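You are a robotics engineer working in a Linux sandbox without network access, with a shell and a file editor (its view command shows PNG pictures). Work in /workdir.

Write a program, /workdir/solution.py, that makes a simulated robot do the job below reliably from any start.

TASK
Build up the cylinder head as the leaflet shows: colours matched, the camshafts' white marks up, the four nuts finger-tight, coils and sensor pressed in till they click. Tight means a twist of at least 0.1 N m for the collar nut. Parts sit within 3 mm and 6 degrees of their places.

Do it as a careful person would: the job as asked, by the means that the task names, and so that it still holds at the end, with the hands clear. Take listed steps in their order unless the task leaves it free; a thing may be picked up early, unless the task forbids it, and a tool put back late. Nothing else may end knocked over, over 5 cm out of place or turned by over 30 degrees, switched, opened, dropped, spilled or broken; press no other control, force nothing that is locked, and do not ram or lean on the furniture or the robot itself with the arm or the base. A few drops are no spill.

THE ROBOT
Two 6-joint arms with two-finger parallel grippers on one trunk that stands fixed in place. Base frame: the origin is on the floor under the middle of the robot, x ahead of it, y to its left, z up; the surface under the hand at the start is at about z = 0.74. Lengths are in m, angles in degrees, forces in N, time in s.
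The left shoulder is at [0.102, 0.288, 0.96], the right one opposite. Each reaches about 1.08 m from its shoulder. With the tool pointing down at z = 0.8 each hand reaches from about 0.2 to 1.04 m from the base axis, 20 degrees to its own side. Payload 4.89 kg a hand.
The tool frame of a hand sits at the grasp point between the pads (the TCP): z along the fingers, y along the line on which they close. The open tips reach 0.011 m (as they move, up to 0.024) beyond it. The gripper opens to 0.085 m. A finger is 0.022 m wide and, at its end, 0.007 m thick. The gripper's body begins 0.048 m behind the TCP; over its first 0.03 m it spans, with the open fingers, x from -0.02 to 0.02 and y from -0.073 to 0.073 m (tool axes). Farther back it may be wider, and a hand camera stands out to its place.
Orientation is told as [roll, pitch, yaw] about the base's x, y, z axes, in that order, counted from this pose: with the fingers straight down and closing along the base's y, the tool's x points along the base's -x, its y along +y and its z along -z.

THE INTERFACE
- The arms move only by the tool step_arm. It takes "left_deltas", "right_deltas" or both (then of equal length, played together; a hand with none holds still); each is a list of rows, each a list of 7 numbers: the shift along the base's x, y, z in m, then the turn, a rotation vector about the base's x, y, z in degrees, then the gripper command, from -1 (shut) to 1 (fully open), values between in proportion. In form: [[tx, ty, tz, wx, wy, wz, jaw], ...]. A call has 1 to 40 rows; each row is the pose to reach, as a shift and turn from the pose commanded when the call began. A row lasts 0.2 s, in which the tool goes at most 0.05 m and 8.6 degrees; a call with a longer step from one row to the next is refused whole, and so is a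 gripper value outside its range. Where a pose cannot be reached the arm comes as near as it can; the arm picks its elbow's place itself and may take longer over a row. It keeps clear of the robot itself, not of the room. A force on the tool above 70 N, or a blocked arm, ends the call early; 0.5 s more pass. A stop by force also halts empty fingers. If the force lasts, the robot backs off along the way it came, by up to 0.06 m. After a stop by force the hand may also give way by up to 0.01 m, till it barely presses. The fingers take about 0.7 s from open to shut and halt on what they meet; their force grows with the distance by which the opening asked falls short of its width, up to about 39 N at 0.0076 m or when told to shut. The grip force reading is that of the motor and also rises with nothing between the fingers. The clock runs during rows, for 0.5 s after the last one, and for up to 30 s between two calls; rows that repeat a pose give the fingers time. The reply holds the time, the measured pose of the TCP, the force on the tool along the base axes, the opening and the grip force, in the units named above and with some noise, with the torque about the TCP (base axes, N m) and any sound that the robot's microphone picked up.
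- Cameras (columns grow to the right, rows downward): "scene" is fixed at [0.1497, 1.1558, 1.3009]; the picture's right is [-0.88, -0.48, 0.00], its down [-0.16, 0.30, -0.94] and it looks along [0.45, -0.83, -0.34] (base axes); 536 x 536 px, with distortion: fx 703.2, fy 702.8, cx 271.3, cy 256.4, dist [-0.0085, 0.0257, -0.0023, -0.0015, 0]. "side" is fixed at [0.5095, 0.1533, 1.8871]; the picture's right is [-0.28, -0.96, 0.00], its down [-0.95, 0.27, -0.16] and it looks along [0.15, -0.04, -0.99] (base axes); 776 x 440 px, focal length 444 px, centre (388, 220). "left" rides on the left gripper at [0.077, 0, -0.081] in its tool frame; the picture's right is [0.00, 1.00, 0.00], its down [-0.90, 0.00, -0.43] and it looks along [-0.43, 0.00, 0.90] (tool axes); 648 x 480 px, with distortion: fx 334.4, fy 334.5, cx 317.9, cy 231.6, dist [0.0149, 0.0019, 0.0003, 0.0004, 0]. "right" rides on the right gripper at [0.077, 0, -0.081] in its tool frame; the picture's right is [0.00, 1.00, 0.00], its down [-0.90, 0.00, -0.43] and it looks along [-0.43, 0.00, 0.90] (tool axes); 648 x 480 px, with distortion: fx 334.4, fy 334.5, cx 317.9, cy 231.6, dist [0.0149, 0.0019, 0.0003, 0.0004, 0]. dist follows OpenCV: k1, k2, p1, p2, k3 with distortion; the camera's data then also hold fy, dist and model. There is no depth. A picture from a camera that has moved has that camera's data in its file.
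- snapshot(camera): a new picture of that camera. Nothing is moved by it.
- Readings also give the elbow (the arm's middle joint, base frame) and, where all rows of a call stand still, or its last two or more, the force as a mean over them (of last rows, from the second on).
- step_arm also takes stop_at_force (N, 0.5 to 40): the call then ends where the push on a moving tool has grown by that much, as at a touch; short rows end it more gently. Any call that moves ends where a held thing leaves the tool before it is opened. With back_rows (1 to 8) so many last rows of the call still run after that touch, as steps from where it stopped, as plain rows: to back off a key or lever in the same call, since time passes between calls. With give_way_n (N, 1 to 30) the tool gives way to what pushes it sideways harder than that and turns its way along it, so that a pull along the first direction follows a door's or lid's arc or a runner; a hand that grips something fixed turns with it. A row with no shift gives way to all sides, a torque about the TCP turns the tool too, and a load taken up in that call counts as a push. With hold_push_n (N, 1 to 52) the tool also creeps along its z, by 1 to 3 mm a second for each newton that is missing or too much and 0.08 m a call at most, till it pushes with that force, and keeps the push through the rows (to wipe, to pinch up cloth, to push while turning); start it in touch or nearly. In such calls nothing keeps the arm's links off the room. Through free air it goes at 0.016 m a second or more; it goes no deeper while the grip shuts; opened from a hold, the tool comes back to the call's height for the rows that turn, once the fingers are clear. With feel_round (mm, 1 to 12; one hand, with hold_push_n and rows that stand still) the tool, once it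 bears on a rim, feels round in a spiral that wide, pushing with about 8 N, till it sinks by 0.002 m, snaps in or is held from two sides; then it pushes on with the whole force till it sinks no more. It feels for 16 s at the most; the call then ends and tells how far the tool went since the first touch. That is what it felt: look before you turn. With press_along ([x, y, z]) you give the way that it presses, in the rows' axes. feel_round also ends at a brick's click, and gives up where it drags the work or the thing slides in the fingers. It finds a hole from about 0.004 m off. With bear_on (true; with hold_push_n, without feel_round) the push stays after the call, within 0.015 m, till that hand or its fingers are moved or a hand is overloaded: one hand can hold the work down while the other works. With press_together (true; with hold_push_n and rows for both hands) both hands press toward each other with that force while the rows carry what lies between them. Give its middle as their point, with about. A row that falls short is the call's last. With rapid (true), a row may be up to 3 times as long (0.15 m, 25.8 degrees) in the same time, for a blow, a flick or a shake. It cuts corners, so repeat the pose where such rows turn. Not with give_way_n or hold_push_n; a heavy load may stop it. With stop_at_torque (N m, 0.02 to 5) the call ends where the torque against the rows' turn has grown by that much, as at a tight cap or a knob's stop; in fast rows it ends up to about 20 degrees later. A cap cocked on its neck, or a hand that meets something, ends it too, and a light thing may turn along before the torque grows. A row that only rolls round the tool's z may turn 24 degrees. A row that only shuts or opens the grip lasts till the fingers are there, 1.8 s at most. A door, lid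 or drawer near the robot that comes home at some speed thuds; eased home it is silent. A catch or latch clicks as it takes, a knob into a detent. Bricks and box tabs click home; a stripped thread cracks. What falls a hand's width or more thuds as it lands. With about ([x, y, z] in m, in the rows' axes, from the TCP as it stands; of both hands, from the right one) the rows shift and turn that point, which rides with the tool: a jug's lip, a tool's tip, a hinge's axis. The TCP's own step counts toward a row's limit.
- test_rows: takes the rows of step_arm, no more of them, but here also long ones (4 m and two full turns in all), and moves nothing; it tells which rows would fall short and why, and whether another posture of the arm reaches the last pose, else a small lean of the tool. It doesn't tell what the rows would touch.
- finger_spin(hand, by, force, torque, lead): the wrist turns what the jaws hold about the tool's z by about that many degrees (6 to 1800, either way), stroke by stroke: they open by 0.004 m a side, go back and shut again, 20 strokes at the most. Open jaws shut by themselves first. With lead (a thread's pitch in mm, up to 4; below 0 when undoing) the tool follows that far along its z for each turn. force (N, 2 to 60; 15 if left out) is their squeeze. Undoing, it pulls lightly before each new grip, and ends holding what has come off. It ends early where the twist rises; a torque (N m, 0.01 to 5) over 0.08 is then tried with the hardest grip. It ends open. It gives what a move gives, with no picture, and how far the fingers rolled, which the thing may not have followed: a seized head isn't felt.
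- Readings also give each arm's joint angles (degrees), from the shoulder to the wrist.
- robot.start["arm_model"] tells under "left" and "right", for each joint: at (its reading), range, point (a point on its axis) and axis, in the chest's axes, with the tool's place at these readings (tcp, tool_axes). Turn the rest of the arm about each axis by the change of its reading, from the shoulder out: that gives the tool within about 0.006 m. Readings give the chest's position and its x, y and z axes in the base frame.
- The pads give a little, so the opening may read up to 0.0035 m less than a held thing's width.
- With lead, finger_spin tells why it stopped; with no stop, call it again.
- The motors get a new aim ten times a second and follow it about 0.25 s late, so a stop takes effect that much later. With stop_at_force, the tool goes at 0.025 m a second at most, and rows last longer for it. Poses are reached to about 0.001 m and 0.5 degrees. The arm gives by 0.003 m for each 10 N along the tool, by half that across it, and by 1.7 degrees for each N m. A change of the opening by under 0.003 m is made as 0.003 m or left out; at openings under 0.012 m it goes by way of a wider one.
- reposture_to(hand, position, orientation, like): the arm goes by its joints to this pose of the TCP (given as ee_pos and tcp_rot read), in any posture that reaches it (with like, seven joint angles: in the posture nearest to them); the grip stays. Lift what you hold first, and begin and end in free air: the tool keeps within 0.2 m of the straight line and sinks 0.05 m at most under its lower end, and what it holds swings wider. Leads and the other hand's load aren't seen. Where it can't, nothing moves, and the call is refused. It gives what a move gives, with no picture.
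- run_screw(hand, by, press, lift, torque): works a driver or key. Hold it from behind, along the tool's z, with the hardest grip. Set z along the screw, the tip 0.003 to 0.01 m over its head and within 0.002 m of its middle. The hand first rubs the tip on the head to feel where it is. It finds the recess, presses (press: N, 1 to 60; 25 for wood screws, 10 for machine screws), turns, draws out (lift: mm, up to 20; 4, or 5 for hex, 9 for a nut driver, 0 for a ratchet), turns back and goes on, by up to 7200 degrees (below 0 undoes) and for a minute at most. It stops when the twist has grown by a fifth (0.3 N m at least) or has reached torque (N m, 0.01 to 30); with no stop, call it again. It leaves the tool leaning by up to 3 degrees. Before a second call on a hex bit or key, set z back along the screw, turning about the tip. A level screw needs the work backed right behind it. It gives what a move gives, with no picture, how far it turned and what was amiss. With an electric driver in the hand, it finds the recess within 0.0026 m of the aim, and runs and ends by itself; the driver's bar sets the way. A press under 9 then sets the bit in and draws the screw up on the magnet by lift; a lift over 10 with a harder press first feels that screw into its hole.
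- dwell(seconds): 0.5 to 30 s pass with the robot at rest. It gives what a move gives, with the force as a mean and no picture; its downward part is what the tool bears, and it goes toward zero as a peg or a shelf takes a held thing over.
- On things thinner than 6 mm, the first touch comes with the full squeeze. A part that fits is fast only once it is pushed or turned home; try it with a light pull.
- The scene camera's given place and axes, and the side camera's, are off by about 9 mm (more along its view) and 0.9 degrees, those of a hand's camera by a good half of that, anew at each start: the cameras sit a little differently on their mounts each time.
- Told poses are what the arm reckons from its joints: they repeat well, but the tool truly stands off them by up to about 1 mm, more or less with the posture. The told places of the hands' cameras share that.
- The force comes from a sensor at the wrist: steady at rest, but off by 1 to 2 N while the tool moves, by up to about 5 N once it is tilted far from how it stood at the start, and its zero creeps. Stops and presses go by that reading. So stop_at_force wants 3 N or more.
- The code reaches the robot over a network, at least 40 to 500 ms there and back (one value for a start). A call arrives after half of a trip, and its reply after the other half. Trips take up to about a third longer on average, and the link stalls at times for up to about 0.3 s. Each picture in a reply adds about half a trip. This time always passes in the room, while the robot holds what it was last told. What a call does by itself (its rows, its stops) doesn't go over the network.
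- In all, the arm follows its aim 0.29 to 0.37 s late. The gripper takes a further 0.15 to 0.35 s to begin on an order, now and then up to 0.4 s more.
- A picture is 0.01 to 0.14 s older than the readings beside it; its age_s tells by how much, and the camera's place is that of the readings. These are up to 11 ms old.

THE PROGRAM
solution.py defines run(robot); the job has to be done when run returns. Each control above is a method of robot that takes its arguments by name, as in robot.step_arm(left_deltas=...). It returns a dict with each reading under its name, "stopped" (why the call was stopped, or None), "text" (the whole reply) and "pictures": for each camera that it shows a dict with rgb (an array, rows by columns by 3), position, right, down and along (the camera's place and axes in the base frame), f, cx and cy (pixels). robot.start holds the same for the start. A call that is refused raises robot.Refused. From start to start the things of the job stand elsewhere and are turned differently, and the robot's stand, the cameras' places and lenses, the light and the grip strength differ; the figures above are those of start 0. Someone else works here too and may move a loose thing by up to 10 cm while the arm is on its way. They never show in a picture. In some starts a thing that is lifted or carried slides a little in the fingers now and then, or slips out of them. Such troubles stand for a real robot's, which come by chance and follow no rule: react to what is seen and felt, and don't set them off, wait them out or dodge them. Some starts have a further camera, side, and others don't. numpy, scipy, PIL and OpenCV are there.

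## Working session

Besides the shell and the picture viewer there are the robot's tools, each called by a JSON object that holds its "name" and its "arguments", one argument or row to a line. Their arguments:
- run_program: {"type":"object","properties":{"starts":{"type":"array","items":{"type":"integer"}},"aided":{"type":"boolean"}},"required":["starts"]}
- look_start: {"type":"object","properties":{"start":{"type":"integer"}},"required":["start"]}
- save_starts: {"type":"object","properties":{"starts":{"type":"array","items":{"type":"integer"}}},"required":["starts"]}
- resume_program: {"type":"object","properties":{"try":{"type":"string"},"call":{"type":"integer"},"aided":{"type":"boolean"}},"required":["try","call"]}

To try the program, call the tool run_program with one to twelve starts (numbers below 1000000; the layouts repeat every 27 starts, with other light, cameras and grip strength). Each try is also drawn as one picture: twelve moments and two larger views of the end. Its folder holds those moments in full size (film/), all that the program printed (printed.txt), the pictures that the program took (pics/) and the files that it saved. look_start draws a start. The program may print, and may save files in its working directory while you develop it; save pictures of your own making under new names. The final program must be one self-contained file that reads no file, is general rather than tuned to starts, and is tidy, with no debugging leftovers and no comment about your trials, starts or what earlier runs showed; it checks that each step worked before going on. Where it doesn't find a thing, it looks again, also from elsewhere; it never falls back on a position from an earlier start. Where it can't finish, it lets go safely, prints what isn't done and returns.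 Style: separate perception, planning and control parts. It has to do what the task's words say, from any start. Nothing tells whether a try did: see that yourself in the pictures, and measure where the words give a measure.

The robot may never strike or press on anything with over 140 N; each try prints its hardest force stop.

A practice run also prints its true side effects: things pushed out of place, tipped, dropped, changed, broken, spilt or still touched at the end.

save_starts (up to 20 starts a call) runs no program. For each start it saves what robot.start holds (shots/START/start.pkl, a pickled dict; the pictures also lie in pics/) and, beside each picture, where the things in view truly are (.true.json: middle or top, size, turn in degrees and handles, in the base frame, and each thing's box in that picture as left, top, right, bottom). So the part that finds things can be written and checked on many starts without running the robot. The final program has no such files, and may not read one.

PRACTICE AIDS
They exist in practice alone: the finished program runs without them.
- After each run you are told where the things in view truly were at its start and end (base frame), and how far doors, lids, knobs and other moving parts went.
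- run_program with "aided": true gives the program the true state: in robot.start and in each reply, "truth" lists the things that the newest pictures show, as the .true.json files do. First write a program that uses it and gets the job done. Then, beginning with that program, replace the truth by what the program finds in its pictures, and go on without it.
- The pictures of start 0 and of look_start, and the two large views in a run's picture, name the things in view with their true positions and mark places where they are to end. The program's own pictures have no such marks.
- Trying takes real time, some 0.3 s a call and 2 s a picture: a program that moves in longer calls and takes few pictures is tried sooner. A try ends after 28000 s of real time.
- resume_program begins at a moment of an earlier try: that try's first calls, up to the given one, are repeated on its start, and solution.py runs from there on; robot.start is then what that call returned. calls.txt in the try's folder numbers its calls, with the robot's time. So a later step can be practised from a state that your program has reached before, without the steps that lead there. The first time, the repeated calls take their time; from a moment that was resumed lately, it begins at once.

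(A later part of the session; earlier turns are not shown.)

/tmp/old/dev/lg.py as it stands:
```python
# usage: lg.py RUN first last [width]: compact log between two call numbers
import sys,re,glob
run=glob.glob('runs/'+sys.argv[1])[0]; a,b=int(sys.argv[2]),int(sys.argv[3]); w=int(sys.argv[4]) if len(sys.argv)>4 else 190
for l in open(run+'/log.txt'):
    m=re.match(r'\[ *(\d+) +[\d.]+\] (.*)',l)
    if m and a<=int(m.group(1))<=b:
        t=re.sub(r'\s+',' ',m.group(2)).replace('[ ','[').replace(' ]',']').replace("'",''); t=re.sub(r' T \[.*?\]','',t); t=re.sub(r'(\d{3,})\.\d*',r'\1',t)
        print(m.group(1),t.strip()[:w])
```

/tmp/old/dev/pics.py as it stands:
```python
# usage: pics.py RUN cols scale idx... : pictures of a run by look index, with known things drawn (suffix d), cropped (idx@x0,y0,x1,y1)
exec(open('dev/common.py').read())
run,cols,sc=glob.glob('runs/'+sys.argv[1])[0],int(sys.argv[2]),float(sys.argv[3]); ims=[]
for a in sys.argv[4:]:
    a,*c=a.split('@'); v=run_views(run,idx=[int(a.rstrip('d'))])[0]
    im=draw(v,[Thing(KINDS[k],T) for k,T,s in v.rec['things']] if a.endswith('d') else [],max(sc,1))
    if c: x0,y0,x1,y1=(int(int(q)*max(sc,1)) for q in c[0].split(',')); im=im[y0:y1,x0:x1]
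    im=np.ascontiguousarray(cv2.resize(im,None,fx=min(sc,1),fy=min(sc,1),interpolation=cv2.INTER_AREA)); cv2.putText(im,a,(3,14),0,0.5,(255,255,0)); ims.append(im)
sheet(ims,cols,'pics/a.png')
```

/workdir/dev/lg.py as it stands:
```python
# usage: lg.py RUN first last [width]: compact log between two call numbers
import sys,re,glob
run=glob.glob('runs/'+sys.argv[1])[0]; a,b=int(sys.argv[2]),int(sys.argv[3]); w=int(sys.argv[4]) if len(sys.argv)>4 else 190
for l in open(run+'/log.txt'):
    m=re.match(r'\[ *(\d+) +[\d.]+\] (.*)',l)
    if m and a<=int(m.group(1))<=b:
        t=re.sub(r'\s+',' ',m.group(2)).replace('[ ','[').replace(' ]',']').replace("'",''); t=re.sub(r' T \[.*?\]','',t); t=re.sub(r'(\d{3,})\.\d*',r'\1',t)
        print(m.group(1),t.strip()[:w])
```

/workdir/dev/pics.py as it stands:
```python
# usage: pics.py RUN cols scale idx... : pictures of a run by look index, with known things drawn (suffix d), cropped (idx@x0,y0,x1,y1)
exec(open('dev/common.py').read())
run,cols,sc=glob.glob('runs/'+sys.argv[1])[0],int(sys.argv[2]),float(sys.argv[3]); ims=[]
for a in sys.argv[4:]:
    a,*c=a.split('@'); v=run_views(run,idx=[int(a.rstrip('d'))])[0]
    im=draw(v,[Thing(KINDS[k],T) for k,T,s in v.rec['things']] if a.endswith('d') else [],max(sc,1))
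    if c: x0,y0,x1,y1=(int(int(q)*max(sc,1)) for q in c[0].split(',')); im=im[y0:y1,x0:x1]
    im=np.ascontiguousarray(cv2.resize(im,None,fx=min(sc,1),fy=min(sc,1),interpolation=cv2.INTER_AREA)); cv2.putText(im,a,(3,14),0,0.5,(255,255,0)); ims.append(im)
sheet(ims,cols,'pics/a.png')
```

```bash
cd /workdir && cat src/80_job.py
```

```text
# ======================================================================================
# CONTROL: taking, carrying and placing parts
# ======================================================================================

class Handler(Lookout):
    """Takes parts and puts them down.

    held is the part in the hand, and hold the tool's pose in that part's frame. berth is the room that it is
    given when carried, which grows once it has met something.
    """

    def __init__(self, robot):
        super().__init__(robot)
        self.held, self.hold, self.width, self.berth = None, None, None, None

    def inspect(self, thing, move=None):
        """Looks at a part from close by, to take its pose anew and to see that its neighbours are still there."""
        wishes = dict(arms=[move.arm], wrist=move.arm.kinematics.solve(move.take)[0][5]) if move else {}
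        plain = thing.kind.sway < 1 and thing.kind.lies_as_usual(thing.pose)
        views = self.look_round(thing.middle, close_range(thing.kind), (10,) if plain else (10, 35), **wishes)
        if views and not self.scene.track(thing, views):
            self.lose(thing)
        if thing.kind in CAMSHAFTS.values():
            self.scene.check_ends(thing, views)
        log('inspected', thing.kind.name, thing.middle * 1000, thing.pose[2, :3])  #dev
        for other in self.scene.forget_gone(views):
            self.lose(other)
        for cradle in self.scene.loose(CRADLE):
            self.scene.refresh(cradle, views)
        if views and any(map(self.scene.missing, PARTS)):
            self.scene.search(views)
        return views

    def lose(self, thing, why="was not where it had been", weight=1):
        """Looks for a thing anew whose place is in doubt, and breaks off the present move."""
        if thing in self.scene.things:
            self.scene.things.remove(thing)
        if thing.kind in PARTS:
            self.look_for(thing.kind, thing.middle)
        else:
            self.scene.search(self.look_round(thing.middle, (0.4, 0.44, 0.36), (8, 28)))
        raise Trouble(f"a {thing.kind.name} {why}", weight)

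    def approach(self, thing, move, views):
        """Brings the open fingers over a part and adds a last look at it to the views. Tells whether the move still fits."""
        arm, before = move.arm, thing.pose
        top = place(thing.pose, thing.kind.skin)
        top = top[np.linalg.norm((top - move.take[:3, 3])[:, :2], axis=1) < 0.07, 2].max(initial=0.0)
        rise = max(top + 0.022 - place(move.take, fingertip(move.width) * EZ)[2], 0.025)
        self.travel(arm, arm.planner.drawn_in(drawn_back(move.take, rise), 4 * MM), opening=move.opening)
        views.append(arm.look())
        if views[-1].shows(thing.middle[None], self.scene.solids(thing))[0] and not self.scene.track(thing, views[-1:]):
            self.lose(thing)
        if not self.scene.track(thing, views):
            del views[:-1]
            return False
        log('last look', (thing.pose[:3, 3] - before[:3, 3]) * 1000)  #dev
        if apart(before, thing.pose)[0] > 2.5 * MM:
            log('MOVED')  #dev
            return False
        if apart(before, thing.pose)[1] > 6:
            thing.pose = shifted(before, thing.pose[:3, 3] - before[:3, 3])
        move.take = thing.pose @ inverse(before) @ move.take
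        return True

    def take_hold(self, thing, move):
        """Brings the open fingers round a part and shuts them."""
        arm, take = move.arm, move.take
        met = arm.close_in(take, 18 * MM)
        if not met:
            arm.grip(0.0)
        if met or not -4 * MM < arm.opening - move.width < 3 * MM:
            log('MISSED', met, arm.opening, move.width)  #dev
            arm.barred.append(take)
            arm.grip(max(move.opening, arm.opening + 3 * MM))
            arm.withdraw()
            self.lose(thing)
        self.held, self.hold, self.width, self.berth = thing, move.hold, arm.opening, 10 * MM
        arm.load = tuple(moved(thing.kind.solids, inverse(self.hold)))

    def lift_off(self):
        """Lifts the part just taken, but leaves it where it is if it sticks."""
        arm, thing = self.active, self.held
        start = arm.aim
        stuck = arm.rise(0.012, 0.004, stop_at_force=30)
        self.check_grip()
        if stuck:
            arm.slide(start, 0.004, stop_at_force=10)
            arm.barred.append(start)
            self.let_go()
            raise Trouble(f"a {thing.kind.name} sticks", 3)

    def check_grip(self):
        """Makes sure that the part is still in the fingers; else looks for it."""
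        arm, thing = self.active, self.held
        thing.pose = arm.pose @ inverse(self.hold)
        if arm.opening < 6 * MM:
            log('DROPPED', thing.kind.name, thing.middle * 1000)  #dev
            self.held, arm.load = None, ()
            arm.rise(0.05)
            self.lose(thing)

    def let_go(self):
        arm, thing = self.active, self.held
        thing.pose = arm.pose @ inverse(self.hold)
        arm.grip(max(self.width, min(arm.opening, self.width + 2 * MM)) + HANDLING[thing.kind].release)
        self.held, arm.load = None, ()
        arm.withdraw()

    def carry(self, target):
        arm = self.active
        way = low_way(arm, arm.aim, target, self.held, self.hold, self.scene, self.obstacles(arm, self.held), self.berth)
        if way is None: log('ODD: no low way')  #dev
        try:
            self.travel(arm, target, self.held, way=way)
        except Trouble:
            self.berth = min(self.berth + 20 * MM, 50 * MM)
            raise
        finally:
            self.check_grip()

    def hover(self, goal, rise):
        """Carries the held part to this height above its goal and takes a new measure of how it is held."""
        arm = self.active
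        for _ in range(3):
            self.carry(arm.planner.drawn_in(shifted(goal @ self.hold, rise * EZ), MM))
            view = arm.look()
            before, hold = self.hold, held_pose(self.held.kind, self.hold, view)
            if hold is not None:
                self.hold = hold
                arm.load = tuple(moved(self.held.kind.solids, inverse(hold)))
            if np.less(apart(before, self.hold), (5 * MM, 6)).all():
                break
        return view

    def put_down(self, goal):
        arm, thing = self.active, self.held
        self.hover(goal, 0.02 if thing.kind in CAMSHAFTS.values() else 0.012)
        arm.slide(shifted(goal @ self.hold, 0.005 * EZ))
        arm.feel_down(0.014, 3.5, 1.2 * MM)
        self.check_grip()
        self.let_go()
        if not thing.kind.stays(goal):
            self.lose(thing)

    def shove(self, thing):
        """Slides a part that can't be taken where it lies to where it has more room."""
        plan = plan_shove(self.scene, self.arms, thing)
        if plan is None:
            self.lose(thing, "can't be taken", 4)
        arm, opening, start, shift = plan
        log('SHOVE', thing.kind.name, thing.middle * 1000, shift * 1000, arm.side, opening, round(angle_between(start[:3, 2], -EZ)))  #dev
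        self.travel(arm, arm.planner.drawn_in(drawn_back(start, 0.035), 2 * MM), opening=opening)
        arm.barred.append(start)
        if not arm.close_in(start, 18 * MM):
            arm.grip(0.0)
            arm.slide(shifted(start, shift), 0.005, stop_at_force=12)
            thing.pose = shifted(thing.pose, (arm.pose[:3, 3] - start[:3, 3]) * [1, 1, 0])
            arm.follow(shifted(arm.aim, -(0 if opening else 4 * MM) * unit(shift))[None], opening)
        arm.withdraw()
        self.lose(thing)

    def free_hand(self):
        """After a mishap, puts a part that is still held down on the bench."""
        if self.held:
            self.active.grip(0.0)
            self.check_grip()
            goal = plan_put_down(self.scene, self.arms, self.active, self.held, self.hold, self.width)
            if goal is None:
                self.active.feel_down(0.2, 3.5, 4 * MM)
                self.let_go()
            else:
                self.put_down(goal)


# ======================================================================================
# CONTROL: the assembly
# ======================================================================================

NUT_TWIST = 0.25
PRESS_FORCES = (18, 28, 38, 50)
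ROLL_LIMIT = 3.0
PATIENCE = 24
# A fit or a plan that is left with nothing to go on fails in one of the latter ways.
MISHAPS = (Trouble, ValueError, IndexError)


class Job(Handler):
    def handiest_arms(self):
        return sorted(self.arms, key=lambda arm: arm is not self.active)

    def next_part(self, seat):
        """The loose part of the seat's kind that is best taken next, with its move if there is one."""
        if not self.scene.loose(seat.kind):
            self.look_for(seat.kind, self.scene.head[:3, 3])
            raise Trouble(f"a {seat.kind.name} had to be looked for")
        plans = []
        for thing in sorted(self.scene.loose(seat.kind), key=lambda thing: np.linalg.norm(thing.middle - self.scene.head[:3, 3])):
            move = plan_move(self.scene, self.arms, thing, seat)
            if (move and move.final) or thing.middle[2] > self.scene.head[2, 3]:
                return thing, move
            plans.append((thing, move))
        return min(plans, key=lambda plan: plan[1] is None)

    def bring(self, seat):
        """Moves a part to the seat, or one step nearer to that."""
        thing, move = self.next_part(seat)
        if thing.kind in CAMSHAFTS.values() and move and not move.final:
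            for cradle in self.scene.loose(CRADLE):
                self.inspect(cradle)
        views = self.inspect(thing, move)
        for _ in range(3):
            move = plan_move(self.scene, self.arms, thing, seat)
            if move is None:
                return self.shove(thing)
            log('==', seat.name, move.arm.side, 'cost', round(move.cost, 1), 'final', move.final, 'lean', round(angle_between(move.take[:3, 2], -EZ)), round(angle_between((move.goal @ move.hold)[:3, 2], -EZ)), 'to', move.goal[2, :3])  #dev
            if self.approach(thing, move, views):
                break
        else:
            self.lose(thing)
        self.take_hold(thing, move)
        self.lift_off()
        if move.final:
            self.insert(seat, move.goal)
        else:
            self.put_down(move.goal)

    def lower_into(self, seat, goal):
        """Lowers the held part into its seat as far as it goes without force."""
        arm, handling = self.active, HANDLING[seat.kind]
        for pause in handling.pauses[:-1]:
            self.hover(goal, handling.entry + pause)
        for _ in range(3):
            view = self.hover(goal, handling.entry + handling.pauses[-1])
            head = self.scene.head_in(view, solids_of(self.scene.things))
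            log('head seen off by', (head[:3, 3] - self.scene.head[:3, 3]) * 1000)  #dev
            home = shifted(goal, place(head, seat.pose[:3, 3]) - goal[:3, 3]) @ self.hold
            arm.settle(shifted(home, (handling.entry + 0.003) * EZ))
            self.check_grip()
            arm.feel_down(handling.entry + 0.007, handling.push, 2 * MM)
            self.check_grip()
            log('lowered', (arm.pose[:3, 3] - home[:3, 3]) * 1000, arm.force)  #dev
            if arm.pose[2, 3] - home[2, 3] < handling.stand:
                return
            caught = "sank" in str(arm.press(10, feel_round=2.5))
            self.check_grip()
            log('FELT ROUND', (arm.pose[:3, 3] - home[:3, 3]) * 1000, arm.force, caught)  #dev
            if arm.pose[2, 3] - home[2, 3] < handling.stand + caught * MM:
                return
            arm.rise(handling.entry + 0.012 - (arm.pose[2, 3] - home[2, 3]))
        arm.barred.append(home)
        raise Trouble(f"the {seat.name} does not go in")

    def insert(self, seat, goal):
        arm, thing = self.active, self.held
        arm.clicked = False
        self.lower_into(seat, goal)
        thing.seat = seat
        if seat.kind is NUT:
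            self.held, arm.load = None, ()
            return self.screw_down(thing)
        self.let_go()
        thing.pose, thing.finished = shifted(goal, seat.proud * EZ), False
        self.confirm(thing, [arm.look()])

    def confirm(self, thing, views):
        """Makes sure that a part sits in its seat, with a closer look if these views leave doubt."""
        if not (views and self.scene.sits(thing, views)):
            views = self.look_round(thing.middle, close_range(thing.kind), (12, 32))
            if views and not self.scene.sits(thing, views):
                self.lose(thing)
        if thing.kind in CAMSHAFTS.values():
            log('roll', angle_between(thing.pose[:3, 0], EZ))  #dev
            thing.finished = angle_between(thing.pose[:3, 0], EZ) < ROLL_LIMIT
        elif not thing.seat.proud:
            thing.finished = True

    def finish(self, thing):
        """Does what is left to do on a part that sits in its seat."""
        if thing.kind is NUT:
            self.reach_for(thing, plan_spin(self.scene, self.handiest_arms(), thing), 0.024, 0.02)
            self.active.feel_down(0.02, 4, 3 * MM)
            self.screw_down(thing)
        elif thing.kind in (SENSOR, COIL):
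            self.press_home(thing)
        else:
            self.confirm(thing, self.look_round(thing.middle, close_range(thing.kind), (10, 30)))
            if not thing.finished:
                self.true_up(thing)

    def reach_for(self, thing, plan, opening, rise):
        """Goes to this height above a planned tool pose at a part in the head, and gives that pose."""
        if plan is None:
            raise Trouble(f"the {thing.seat.name} can't be reached")
        arm, T = plan
        self.travel(arm, shifted(T, rise * EZ), opening=opening)
        arm.settle(shifted(T, rise * EZ))
        return T

    def true_up(self, thing):
        """Rolls a camshaft in its saddles by one stroke towards marks up."""
        plan = plan_roll(self.scene, self.handiest_arms(), thing)
        if plan is None:
            raise Trouble(f"the {thing.kind.name} can't be rolled in place", 5)
        arm, opening, stroke = plan
        log('TRUE UP', angle_between(thing.pose[:3, 0], EZ), 'stroke', round(apart(stroke[0], stroke[-1])[1], 1), 'opening', opening, 'leans', angle_between(stroke[[0, -1], :3, 2], -EZ))  #dev
        self.travel(arm, arm.planner.drawn_in(drawn_back(stroke[0], 0.04), 2 * MM), opening=opening)
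        arm.settle(drawn_back(stroke[0], 0.018))
        met = arm.close_in(stroke[0], 15 * MM)
        if not met:
            arm.grip(0.0)
        if met or arm.opening < opening / 2:
            arm.barred += [stroke[0]] * (1 if met else 4)
        else:
            arm.follow(stroke[1:] @ inverse(stroke[0]) @ arm.aim, hold=1, stop_at_force=20)
        arm.grip(opening)
        arm.withdraw()

    def screw_down(self, thing):
        """Spins the nut between the fingers down its stud till it is tight."""
        arm, rolled, tight = self.active, 0.0, False
        home = self.scene.head @ thing.seat.pose
        turns = max(thing.pose[2, 3] - home[2, 3], 0.0) / THREAD_PITCH
        while rolled < 3200 and not tight:
            angle, stopped = arm.spin(1200, torque=NUT_TWIST)
            rolled, tight = rolled + max(angle, 150), "twist" in str(stopped)
        log('spun', rolled, stopped, round(turns * 360))  #dev
        arm.grip(0.021)
        arm.rise(0.045)
        thing.pose, thing.finished = home, tight and rolled > 360 * (turns - 1.5)
        if not thing.finished:
            self.lose(thing)

    def press_home(self, thing):
        """Presses on top of a part with the shut fingers till it clicks."""
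        home = self.reach_for(thing, plan_press(self.scene, self.handiest_arms(), thing), 0.0, 0.012)
        arm = self.active
        arm.feel_down(0.017, 4, 2 * MM)
        log('touched', (arm.pose[:3, 3] - home[:3, 3]) * 1000)  #dev
        if arm.pose[2, 3] > home[2, 3] - 3 * MM:
            for force in PRESS_FORCES:
                arm.press(force)
                if arm.clicked:
                    break
            log('pressed', force, arm.clicked, (arm.pose[:3, 3] - home[:3, 3]) * 1000)  #dev
        depth = home[2, 3] - arm.pose[2, 3]
        arm.rise(0.05)
        thing.finished, arm.clicked = -0.8 * MM < depth < 3 * MM or arm.clicked, False
        if not thing.finished:
            self.lose(thing)
        thing.pose = self.scene.head @ thing.seat.pose

    def fill(self, seat):
        patience, last = PATIENCE, "it did not come right"
        while patience > 0 and not self.is_done(seat):
            try:
                self.free_hand()
                thing = self.scene.part_in(seat)
                if thing is None:
                    self.bring(seat)
                else:
                    self.finish(thing)
                patience -= 1
            except MISHAPS as trouble:
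                isinstance(trouble, Trouble) or log('ODD ' + _tb.format_exc())  #dev
                patience, last = patience - getattr(trouble, "weight", 3), trouble
        if not self.is_done(seat):
            raise Trouble(f"the {seat.name} could not be fitted: {last}")

    def is_done(self, seat):
        thing = self.scene and self.scene.part_in(seat)
        return bool(thing and thing.finished)

    def look_over(self, seats):
        """Checks the parts in these seats from above."""
        views = self.look_round(self.scene.head[:3, 3] + 0.02 * EZ, (0.25, 0.29, 0.33), (8, 28))
        for thing in filter(None, map(self.scene.part_in, seats)):
            self.confirm(thing, views)

    def build(self):
        for number, stage in enumerate(STAGES):
            shafts = [seat for earlier in STAGES[:number] for seat in earlier if seat.kind in CAMSHAFTS.values()]
            for _ in range(3):
                for seat in shafts + stage:
                    self.fill(seat)
                with suppress(*MISHAPS):
                    self.look_over(shafts + stage)
                if all(map(self.is_done, shafts + stage)):
                    break

    def stand_clear(self):
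        """Puts down what is still held and takes the hands away."""
        for _ in range(3):
            with suppress(*MISHAPS):
                self.free_hand()
                return self.active and self.park(self.active)


def run(robot):
    job = Job(robot)
    try:
        job.survey()
        job.build()
    except Exception as trouble:
        log(_tb.format_exc())  #dev
        print(f"Stopped: {trouble}.")
    job.stand_clear()
    left = [seat.name for seat in SEATS if not job.is_done(seat)]
    print("Not done: " + ", ".join(left) if left else "The cylinder head is built up.")
```

```bash
cd /workdir && python3 dev/lg.py 026_start220 118 141 170 | head -45; echo ...; python3 dev/lg.py 026_start220 194 215 170 | head -40
```

```text
118 . r 7 {stop_at_force: 5} [658 220 779] [0.5 -0.3 45.] F [-0.1 -0.1 -0.3] w 44.4 0.1
119 . r 1 [658 220 779] [0.4 -0.4 45.] F [0.3 -0.4 -0.2] w 28.1 50.5
120 . r 5 {stop_at_force: 30} [658 220 791] [0.5 -0.4 45.] F [-0.1 0. -1.3] w 28.1 50.5
121 . r 28 [851 -47. 854] [0.1 -0.1 59.9] F [-0.7 -0.4 -1.2] w 28.1 50.8
122 . look right 41
122 in hand [-0.04 -0.04 -0.1 -0.01 0.04 -0.] q 0.85 46 28 wide [0.03 -0.07 -0.2 -0.03 0.34 -0.] 0.87 46 28
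122 head seen off by [-0.05 -0.52 0.]
123 . r 2 [850 -47.3 849] [0.1 -0.2 59.9] F [0.2 -0.2 -0.7] w 28.1 51.2
124 . r 11 {stop_at_force: 8.0} [851 -47. 831] [0.2 -0.2 60.] F [-1.2 -0.5 4.9] w 28.1 50.9
124 lowered [0.31 0.44 -0.31] [-1.2 -0.5 4.9]
125 . r 1 [851 -46.9 831] [0.1 -0.2 59.9] F [0.2 0.2 0.] w 34.1 0.1
126 . r 4 [850 -47.5 872] [0.1 -0.2 59.9] F [-0.4 0.1 -0.6] w 34.1 0.1
127 . look right 42
127 sits blue tappet 3 1 0.81 54 30 [18] [0.33 -0.44 0.25 1.21 -1.04 -0.]
127 #### STATE before blue tappet 4 call 127 real 360
128 . r 24 [329 -688 1178] [0.1 0.4 -44.9] F [0.7 -0.1 -1.] w 34.1 0.0
129 . l 1 [329 688 1180] [0.1 0.5 45.1] F [-0.9 0.6 0.7] w 84.7 0.0
130 . l 32 [1004 162 844] [9.9 -26.1 -22.1] F [0.5 0.2 1.6] w 84.7 0.0
131 . look left 43
131 track blue tappet 1 0.77 62 [0.2 -0.23 -0. -0.03 -0.06 -4.52]
131 inspected blue tappet [1031 171 753] [0. -0. 1.]
131 == blue tappet 4 left cost 2.5 final False lean 24 24 to [0. 0. 1.]
132 . l 1 [1004 162 844] [9.9 -26.1 -22.1] F [0.4 0.3 1.6] w 43.9 0.1
133 . l 4 [1025 172 809] [0. -24.2 -13.5] F [0.2 0.6 1.] w 43.9 0.1
134 . look left 44
134 track blue tappet 1 0.7 62 [0.03 0.38 -0.01 0.13 -0.04 -2.87]
134 track blue tappet 2 0.7 124 [0.23 -0.17 -0.2 0.1 -0.12 -1.03]
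134 last look [0.3 0.25 -0.2]
135 . l 7 {stop_at_force: 5} [1026 173 784] [0. -24.2 -17.4] F [-0.1 0.4 1.7] w 43.9 0.0
136 . l 1 [1026 173 784] [0. -24.2 -17.4] F [0.2 0.1 1.7] w 27.6 50.9
137 . l 5 {stop_at_force: 30} [1026 173 796] [0. -24.2 -17.4] F [0.2 0.8 0.6] w 27.6 50.7
138 . l 27 [699 175 795] [0.1 -23.9 -15.1] F [3.8 -0.7 1.5] w 27.6 51.0
139 . look left 45
139 in hand [-0.01 0.08 0.52 0.02 0.88 0.] q 0.75 49 25 wide [-0.28 0.08 0.71 0.1 0.86 0.01] 0.79 49 26
140 . l 1 [699 176 794] [0. -24.9 -15.2] F [3.6 -1.9 10.9] w 27.6 51.1
141 . l 12 {stop_at_force: 3.5} [699 176 794] [0. -24.6 -15.1] F [1.6 -0.9 2.1] w 27.6 50.6 stopped in row 4 (left hand): the force on the tool changed by as much as was aske
...
194 . look left 62
194 track blue tappet 2 0.8 124 [-0.22 0.34 0.01 1.94 0.39 2.22]
194 FOUND blue tappet [704 175 762] [-0.01 -0. 1.] 0.81 stage 0
194 TROUBLE a blue tappet was not where it had been
195 . l 20 [328 689 1180] [-0.2 -0.1 45.1] F [-0.6 0. -0.1] w 85.2 0.2
196 . r 1 [328 -688 1179] [-0.1 0.1 -44.8] F [0.1 -0.5 0.1] w 84.7 0.0
197 . r 27 [726 145 849] [10.8 8.6 -39.1] F [0.2 -0.9 1.4] w 84.7 0.0
198 . look right 63
198 track blue tappet 1 0.85 62 [-0.12 0.36 0. -0.01 -0.08 0.81]
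198 inspected blue tappet [703 175 762] [-0.01 -0. 1.]
198 == blue tappet 4 right cost 1.5 final True lean 1 0 to [0. 0. 1.]
199 . r 1 [726 145 848] [10.9 8.6 -39.1] F [0. -1.3 1.5] w 43.9 0.0
200 . r 6 [703 176 819] [-0.2 -0.8 -26.] F [0.3 -1.6 0.3] w 43.9 0.1
201 . look right 64
201 track blue tappet 1 0.81 62 [-0.27 -0.3 -0.01 0.04 -0.04 2.73]
201 track blue tappet 2 0.75 124 [0.19 0.14 -0.04 -0.09 0.01 0.2]
201 last look [-0.07 -0.16 -0.05]
202 . r 7 {stop_at_force: 5} [704 175 790] [-0.2 -0.8 -23.2] F [2. -1.2 1.] w 43.9 0.5
203 . r 1 [703 175 790] [-0.2 -0.8 -23.1] F [0.2 -0.7 -0.6] w 28.1 51.6
204 . r 5 {stop_at_force: 30} [703 175 802] [-0.2 -0.8 -23.1] F [0. -0.9 -0.6] w 28.1 50.7
205 . r 33 [850 -102 854] [0. -0.1 59.9] F [-0.3 -0.5 0.4] w 28.1 50.5
206 . look right 65
206 in hand [-0.28 -0.07 -0.4 -0.12 0.62 0.] q 0.86 46 28 wide [0.02 -0.14 -0.84 -0.17 1.81 0.] 0.95 46 32
206 head seen off by [-0.14 -0.2 -0.11]
207 . r 2 [850 -103 849] [0. -0.6 60.4] F [-0.1 -1.4 0.3] w 28.1 51.2
208 . r 11 {stop_at_force: 8.0} [850 -103 830] [-0.2 -0.7 60.4] F [-1.7 -1.7 6.9] w 28.1 50.8
208 lowered [0.28 -0.12 -0.34] [-1.7 -1.7 6.9]
209 . r 1 [850 -103 830] [-0.1 -0.6 60.4] F [0.6 -0.9 -0.2] w 34.3 0.0
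210 . r 4 [850 -103 871] [-0.1 -0.7 60.4] F [1.2 -0.3 -0.2] w 34.3 0.0
211 . look right 66
211 sits blue tappet 4 1 0.82 54 31 [15] [0.33 -0.29 0.4 2.13 -0.92 -0.]
211 #### STATE before red tappet 1 call 211 real 580
212 . r 1 [850 -103 871] [-0.1 -0.6 60.4] F [1. -0.6 -0.7] w 85.2 0.1
213 . r 9 [815 -201 876] [3.8 13.7 60.3] F [0.2 0.2 0.3] w 85.2 0.1
214 . look right 67
214 track red tappet 1 1.0 62 [0.08 -0.41 -0. 0.16 -0.04 -4.18]
214 inspected red tappet [795 -236 752] [0. 0. 1.]
214 == red tappet 1 right cost 0.6 final True lean 0 0 to [0. 0. 1.]
215 . r 1 [815 -201 876] [3.7 13.7 60.3] F [0.3 0.1 -0.1] w 41.5 0.0
```

```bash
cd /workdir && python3 dev/pics.py 026_start220 3 0.7 45 46 47 50 55 64 && python3 dev/lg.py 026_start220 60 80 220 | grep -v ' \. ' | head -40
```

```text
77 found {red camshaft: 0} head [814 -75.04 806] [array([-0.13, -0.07, 0.5]), array([0.13, 0.07, -0.5])]
77 #### STATE before blue tappet 1 call 77 real 237
79 track blue tappet 1 0.89 62 [0.85 -0.42 0. -0.08 -0.09 1.5]
79 inspected blue tappet [749 183 753] [0. -0. 1.]
79 == blue tappet 1 left cost 0.9 final True lean 0 0 to [0. 0. 1.]
```

View /workdir/pics/a.png

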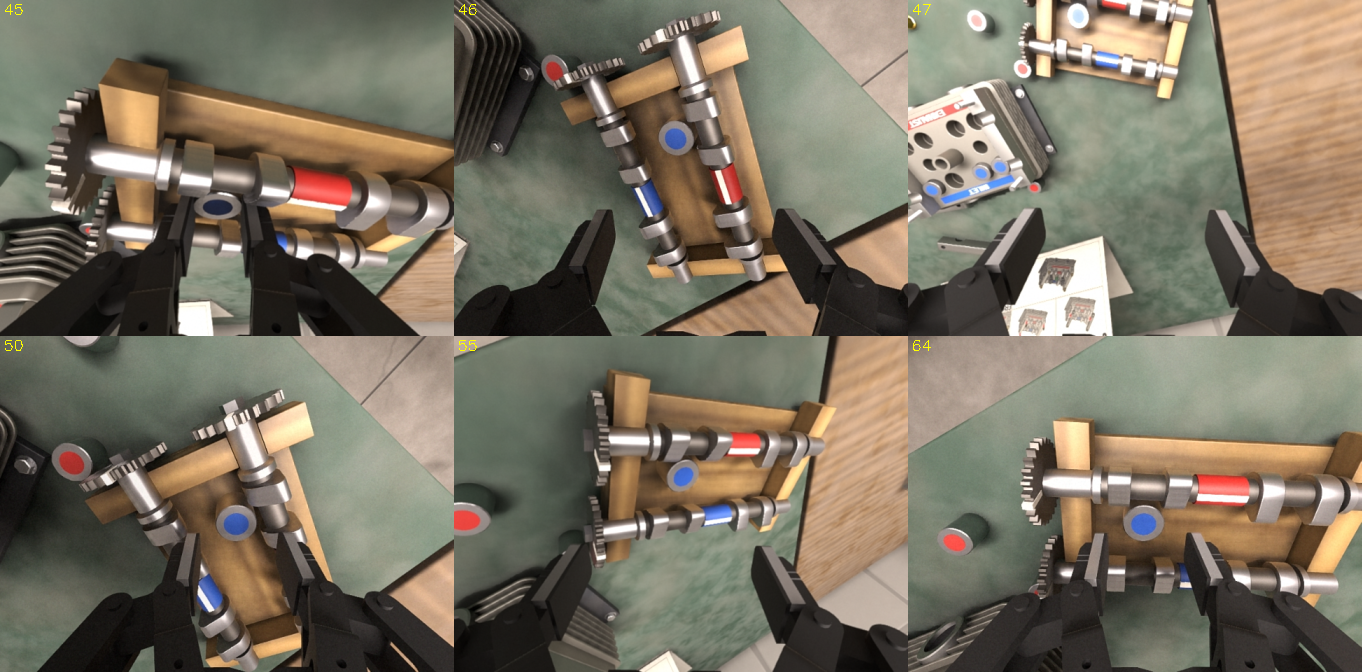

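```bash
cd /workdir && python3 dev/lg.py 026_start220 0 77 200 | cut -c1-170 | grep -v '^[0-9]* \. [lr] ' | head -70; cat dev/common.py; ls runs/026_start220 | head -30
```

```text
4 . look right 0
6 . look right 1
8 . look right 2
12 . look left 3
14 . look left 4
16 . look left 5
18 . look left 6
21 . look right 7
23 . look right 8
25 . look right 9
27 . look right 10
29 . look right 11
31 . look right 12
33 . look right 13
37 . look left 14
39 . look left 15
41 . look left 16
43 . look left 17
45 . look left 18
47 . look left 19
50 . look right 20
52 . look right 21
55 . look left 22
58 . look right 23
60 . look right 24
62 . look right 25
65 . look left 26
67 . look left 27
69 . look left 28
73 . look right 29
77 . look left 30
77 found {red camshaft: 0} head [814 -75.04 806] [array([-0.13, -0.07, 0.5]), array([0.13, 0.07, -0.5])]
77 #### STATE before blue tappet 1 call 77 real 237
import pickle,glob,sys,os,time,json
exec(''.join(open(f).read() for f in sorted(glob.glob('/workdir/src/*.py'))))
log=(lambda *a:print("   ",*a)) if os.environ.get("LOG") else lambda *a:None
np.set_printoptions(precision=2,suppress=True,linewidth=200)
def sheet(ims,cols,out):
    h=max(i.shape[0] for i in ims); w=max(i.shape[1] for i in ims)
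    ims=[cv2.copyMakeBorder(np.ascontiguousarray(i),0,h-i.shape[0],0,w-i.shape[1],cv2.BORDER_CONSTANT) for i in ims]
    while len(ims)%cols: ims.append(np.zeros_like(ims[0]))
    cv2.imwrite(out,np.vstack([np.hstack(ims[i:i+cols]) for i in range(0,len(ims),cols)])[...,::-1])
def ortho(view,T,xr,yr,res=0.25,grid=10,gain=1.0):
    xs=np.arange(xr[0],xr[1]+1e-6,res); ys=np.arange(yr[1],yr[0]-1e-6,-res)
    P=np.stack(list(np.meshgrid(xs,ys))+[np.zeros((len(ys),len(xs)))],-1)*MM
    px=view.project(place(T,P)).astype(np.float32)
    im=np.clip(cv2.remap(view.raw,px,None,cv2.INTER_CUBIC)*gain,0,255).astype(np.uint8)
    if grid:
        o=im.copy()
        for x in np.arange(np.ceil(xr[0]/grid)*grid,xr[1],grid):
            u=int(round((x-xr[0])/res)); cv2.line(o,(u,0),(u,im.shape[0]),(255,255,0),1); cv2.putText(im,f'{x:.0f}',(u+2,10),0,0.35,(0,255,255))
        for y in np.arange(np.ceil(yr[0]/grid)*grid,yr[1],grid):
            v=int(round((yr[1]-y)/res)); cv2.line(o,(0,v),(im.shape[1],v),(255,255,0),1); cv2.putText(im,f'{y:.0f}',(2,v-2),0,0.35,(0,255,255))
        im=cv2.addWeighted(im,0.7,o,0.3,0)
    return im
def overlay(view,items,sc=3,pad=15,crop=True,others=(),gain=1.0):
    im=cv2.resize(np.clip(view.raw*gain,0,255).astype(np.uint8),None,fx=sc,fy=sc,interpolation=cv2.INTER_CUBIC); allp=[]
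    for model,T in items:
        m=Match(view,model,T,2,others); px=view.project(place(T,m.points)); e=m.errors(T); allp.append(px)
        for p,ee,w in zip(px,e,m.weights):
            cv2.circle(im,tuple(np.round(((p+0.5)*sc-0.5)*16).astype(int)),16,(0,255,0) if abs(ee)<0.8 and w>0.3 else (255,0,255),-1,cv2.LINE_AA,4)
    if crop and len(np.vstack(allp)):
        a=np.vstack(allp); lo=np.maximum(a.min(0)-pad,0).astype(int)*sc; hi=(a.max(0)+pad).astype(int)*sc
        im=im[lo[1]:hi[1],lo[0]:hi[0]]
    return im
def fit_dims(views,builder,dims,pose_of,spread,dspread=3.0,reaches=(5,4,3,2,2),others=(),fixed=()):
    names=[k for k in dims if k not in fixed]; dims=dict(dims); x=np.zeros(len(spread)); n=len(x); tot=np.zeros(len(names))
    for reach in reaches:
        M=builder(**dims); T=pose_of(x); data=[]
        for v in views:
            eye=place(inverse(T),v.eye); P=outline_points(M.outlines,eye)[0]
            m=Match(v,M,T,reach,others)
            if not len(m.points): continue
            idx=np.array([np.argmin(np.linalg.norm(P-q,axis=1)) for q in m.points]); J=[]
            for k in names:
                for eps in(1e-4,-1e-4):
                    Q=outline_points(builder(**{**dims,k:dims[k]+eps}).outlines,eye)[0]
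                    if len(Q)==len(P): break
                J.append((Q-P)[idx]/eps if len(Q)==len(P) else 0*P[idx])
            data.append((m,np.array(J)))
        def res(y):
            T=pose_of(y[:n])
            return np.concatenate([dot(m.view.project(place(T,m.points+np.tensordot(y[n:],J,1)))-m.edges,m.normals) for m,J in data])
        y,sd=robust_solve(res,np.concatenate([m.weights for m,J in data]),np.r_[spread,[dspread]*len(names)],np.r_[x,np.zeros(len(names))],0.45*reach)
        x=y[:n]
        for k,dv in zip(names,y[n:]): dims[k]+=dv
    print({k:round(float(v),2) for k,v in dims.items()},'x',x,'px',np.median(np.abs(res(y))).round(2))
    return dims,pose_of(x)
def load0(pattern,run='runs/004_start0'):
    c=pickle.load(open('dev/cal1.pkl','rb')); out=[]
    fing=[box((-12,12),(s*42,s*60),(-60,12)) for s in(-1,1)]
    for f in sorted(glob.glob(f'{run}/{pattern}.pkl')):
        p=pickle.load(open(f,'rb')); F=c['frames'].get(f,camera_frame(p)@c['corr'][p['cam']])
        if f in c['frames']: F=c['H']['left']@inverse(c['H'][p['cam']])@F
        out.append(View(p,F,screens=moved(fing,pose(p['p'],p['R'])))); out[-1].pic=p
    return out,shifted(c['H']['left'],[0,0,0.0005])
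def sweep(views,T,xr,yr,zs):
    o=[]
    for z in zs:
        ims=[]
        for v in views:
            g=cv2.cvtColor(ortho(v,T@pose([0,0,z*MM]),xr,yr,0.5,0),cv2.COLOR_RGB2GRAY).astype(np.float32)
            g=np.log(g+10); m=np.hypot(cv2.Sobel(g,-1,1,0),cv2.Sobel(g,-1,0,1)); ims.append(np.minimum(m,0.8))
        o.append(np.mean(np.mean(ims,0)**3))
    return zs[int(np.argmax(o))],np.array(o)
def run_views(run,cal=None,idx=None):
    rec=pickle.load(open(f'{run}/rec.pkl','rb')); files=[f for f in sorted(glob.glob(f'{run}/pics/*.png'),key=lambda f:int(os.path.basename(f).split('_')[0])) if '/000_' not in f]; out=[]
    for i,(r,f) in enumerate(zip(rec,files)):
        if idx is not None and i not in idx: continue
        p=json.load(open(f[:-4]+'.json')); p['rgb']=cv2.imread(f)[...,::-1].copy()
        mount,gains=(cal[r['side']][0],cal[r['side']][2]) if cal and r['side'] in cal else (r['mount'],r['gains'])
        t,l,_=hand_solids(r['opening']); v=View(p,r['tool']@mount,gains,moved(t+l,r['tool'])); v.tool=r['tool']; v.side=r['side']; v.index=i; v.rec=r; out.append(v)
    return out
def truth(n):
    d={}
    for f in glob.glob(f'/workdir/shots/{n}/pics/*.true.json'):
        for t in json.load(open(f))['things']: d[(t['name'],tuple(t['centre']))]=t
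    return list(d.values())
def surveys():
    for run in sorted(glob.glob('runs/00[56]_*'),key=lambda r:int(r.split('start')[1])):
        cal=pickle.load(open(f'{run}/cal.pkl','rb')); n=int(run.split('start')[1])
        H=list(cal.values())[-1][1].copy(); H[:3,3]=np.mean([c[1][:3,3] for c in cal.values()],0)
        yield n,run_views(run,cal),H
def draw(view,things,sc=1):
    im=cv2.resize(view.raw,None,fx=sc,fy=sc,interpolation=cv2.INTER_CUBIC)
    for t in things:
        for s in t.solids:
            P=s.corners()
            if ((P-view.eye)@view.frame[:3,2]).min()<0.03: continue
            cv2.polylines(im,[cv2.convexHull(np.int32(np.round(((view.project(P)+0.5)*sc-0.5)*16)))],True,(255,255,0),1,cv2.LINE_AA,4)
    return im
KINDS={k.name:k for k in PARTS+[LEAFLET,BLOCK,CRADLE]}
class FakeRobot:
    def __init__(s,n): s.start=pickle.load(open(f'/workdir/shots/{n}/start.pkl','rb'))
def world(n):
    H,things,bench=pickle.load(open('dev/worlds.pkl','rb'))[n]; sc=Scene(H); sc.bench=bench; sc.things=[Thing(KINDS[k],T) for k,T in things]
    r=FakeRobot(n); return sc,[Arm(r,s) for s in('left','right')]
def state(f):
    st=pickle.load(open(f,'rb')); sc=Scene(st['head']); sc.bench=st['bench']; seats={s.name:s for s in SEATS}
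    for k,T,s in st['things']: sc.things.append(Thing(KINDS[k],T)); sc.things[-1].seat=seats.get(s)
    class R: start=st['start']
    arms=[Arm(R,s) for s in('left','right')]
    for a in arms: a.__dict__.update(st['arms'][a.side])
    return sc,arms
TRUE_NAMES={'blue tappet':'blue-dot tappet','red tappet':'red-dot tappet','blue camshaft':'blue-band camshaft','red camshaft':'red-band camshaft','bridge':'bearing bridge','nut':'collar nut'}
def true_near(rec,name,p):
    c=[t for t in rec['truth'] or [] if t['name']==TRUE_NAMES.get(name)]
    return min(c,key=lambda t:np.linalg.norm(np.array(t['centre'])-p)) if c else None
def recs(run): return pickle.load(open(f'{run}/rec.pkl','rb'))
def survey_views(run):
    """scan views, calibration views, later views of a run's survey, with the final calibration; and the head"""
    st=pickle.load(open(f'{run}/state_bluetappet1.pkl','rb')); R=recs(run); k=sum(r['call']<=st['call'] for r in R)
    V=run_views(run,{s:(a['mount'],None,a['gains']) for s,a in st['arms'].items()},range(k)); H=st['head']
    near=[i for i,v in enumerate(V) if np.linalg.norm(v.eye-H[:3,3])<0.32]
    for v in V[:near[-1]+1]:
        v.frame=shifted(v.frame,st['arms'][v.side]['offset'])
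    return V[:near[0]],V[near[0]:near[-1]+1],V[near[-1]+1:],H
def survey_runs(): return sorted((os.path.dirname(f) for f in glob.glob('runs/*/state_bluetappet1.pkl')),key=lambda r:(r[5:8],int(r.split('start')[1])))
calls.txt
film
film.png
log.txt
pics
printed.txt
rec.pkl
solution.py
state_bluecamshaft.pkl
state_bluetappet1.pkl
state_bluetappet2.pkl
state_bluetappet3.pkl
state_bluetappet4.pkl
state_bridge1.pkl
state_bridge2.pkl
state_coil1.pkl
state_coil2.pkl
state_nut1.pkl
state_nut2.pkl
state_nut3.pkl
state_nut4.pkl
state_redcamshaft.pkl
state_redtappet1.pkl
state_redtappet2.pkl
state_redtappet3.pkl
state_redtappet4.pkl
state_sensor.pkl
```

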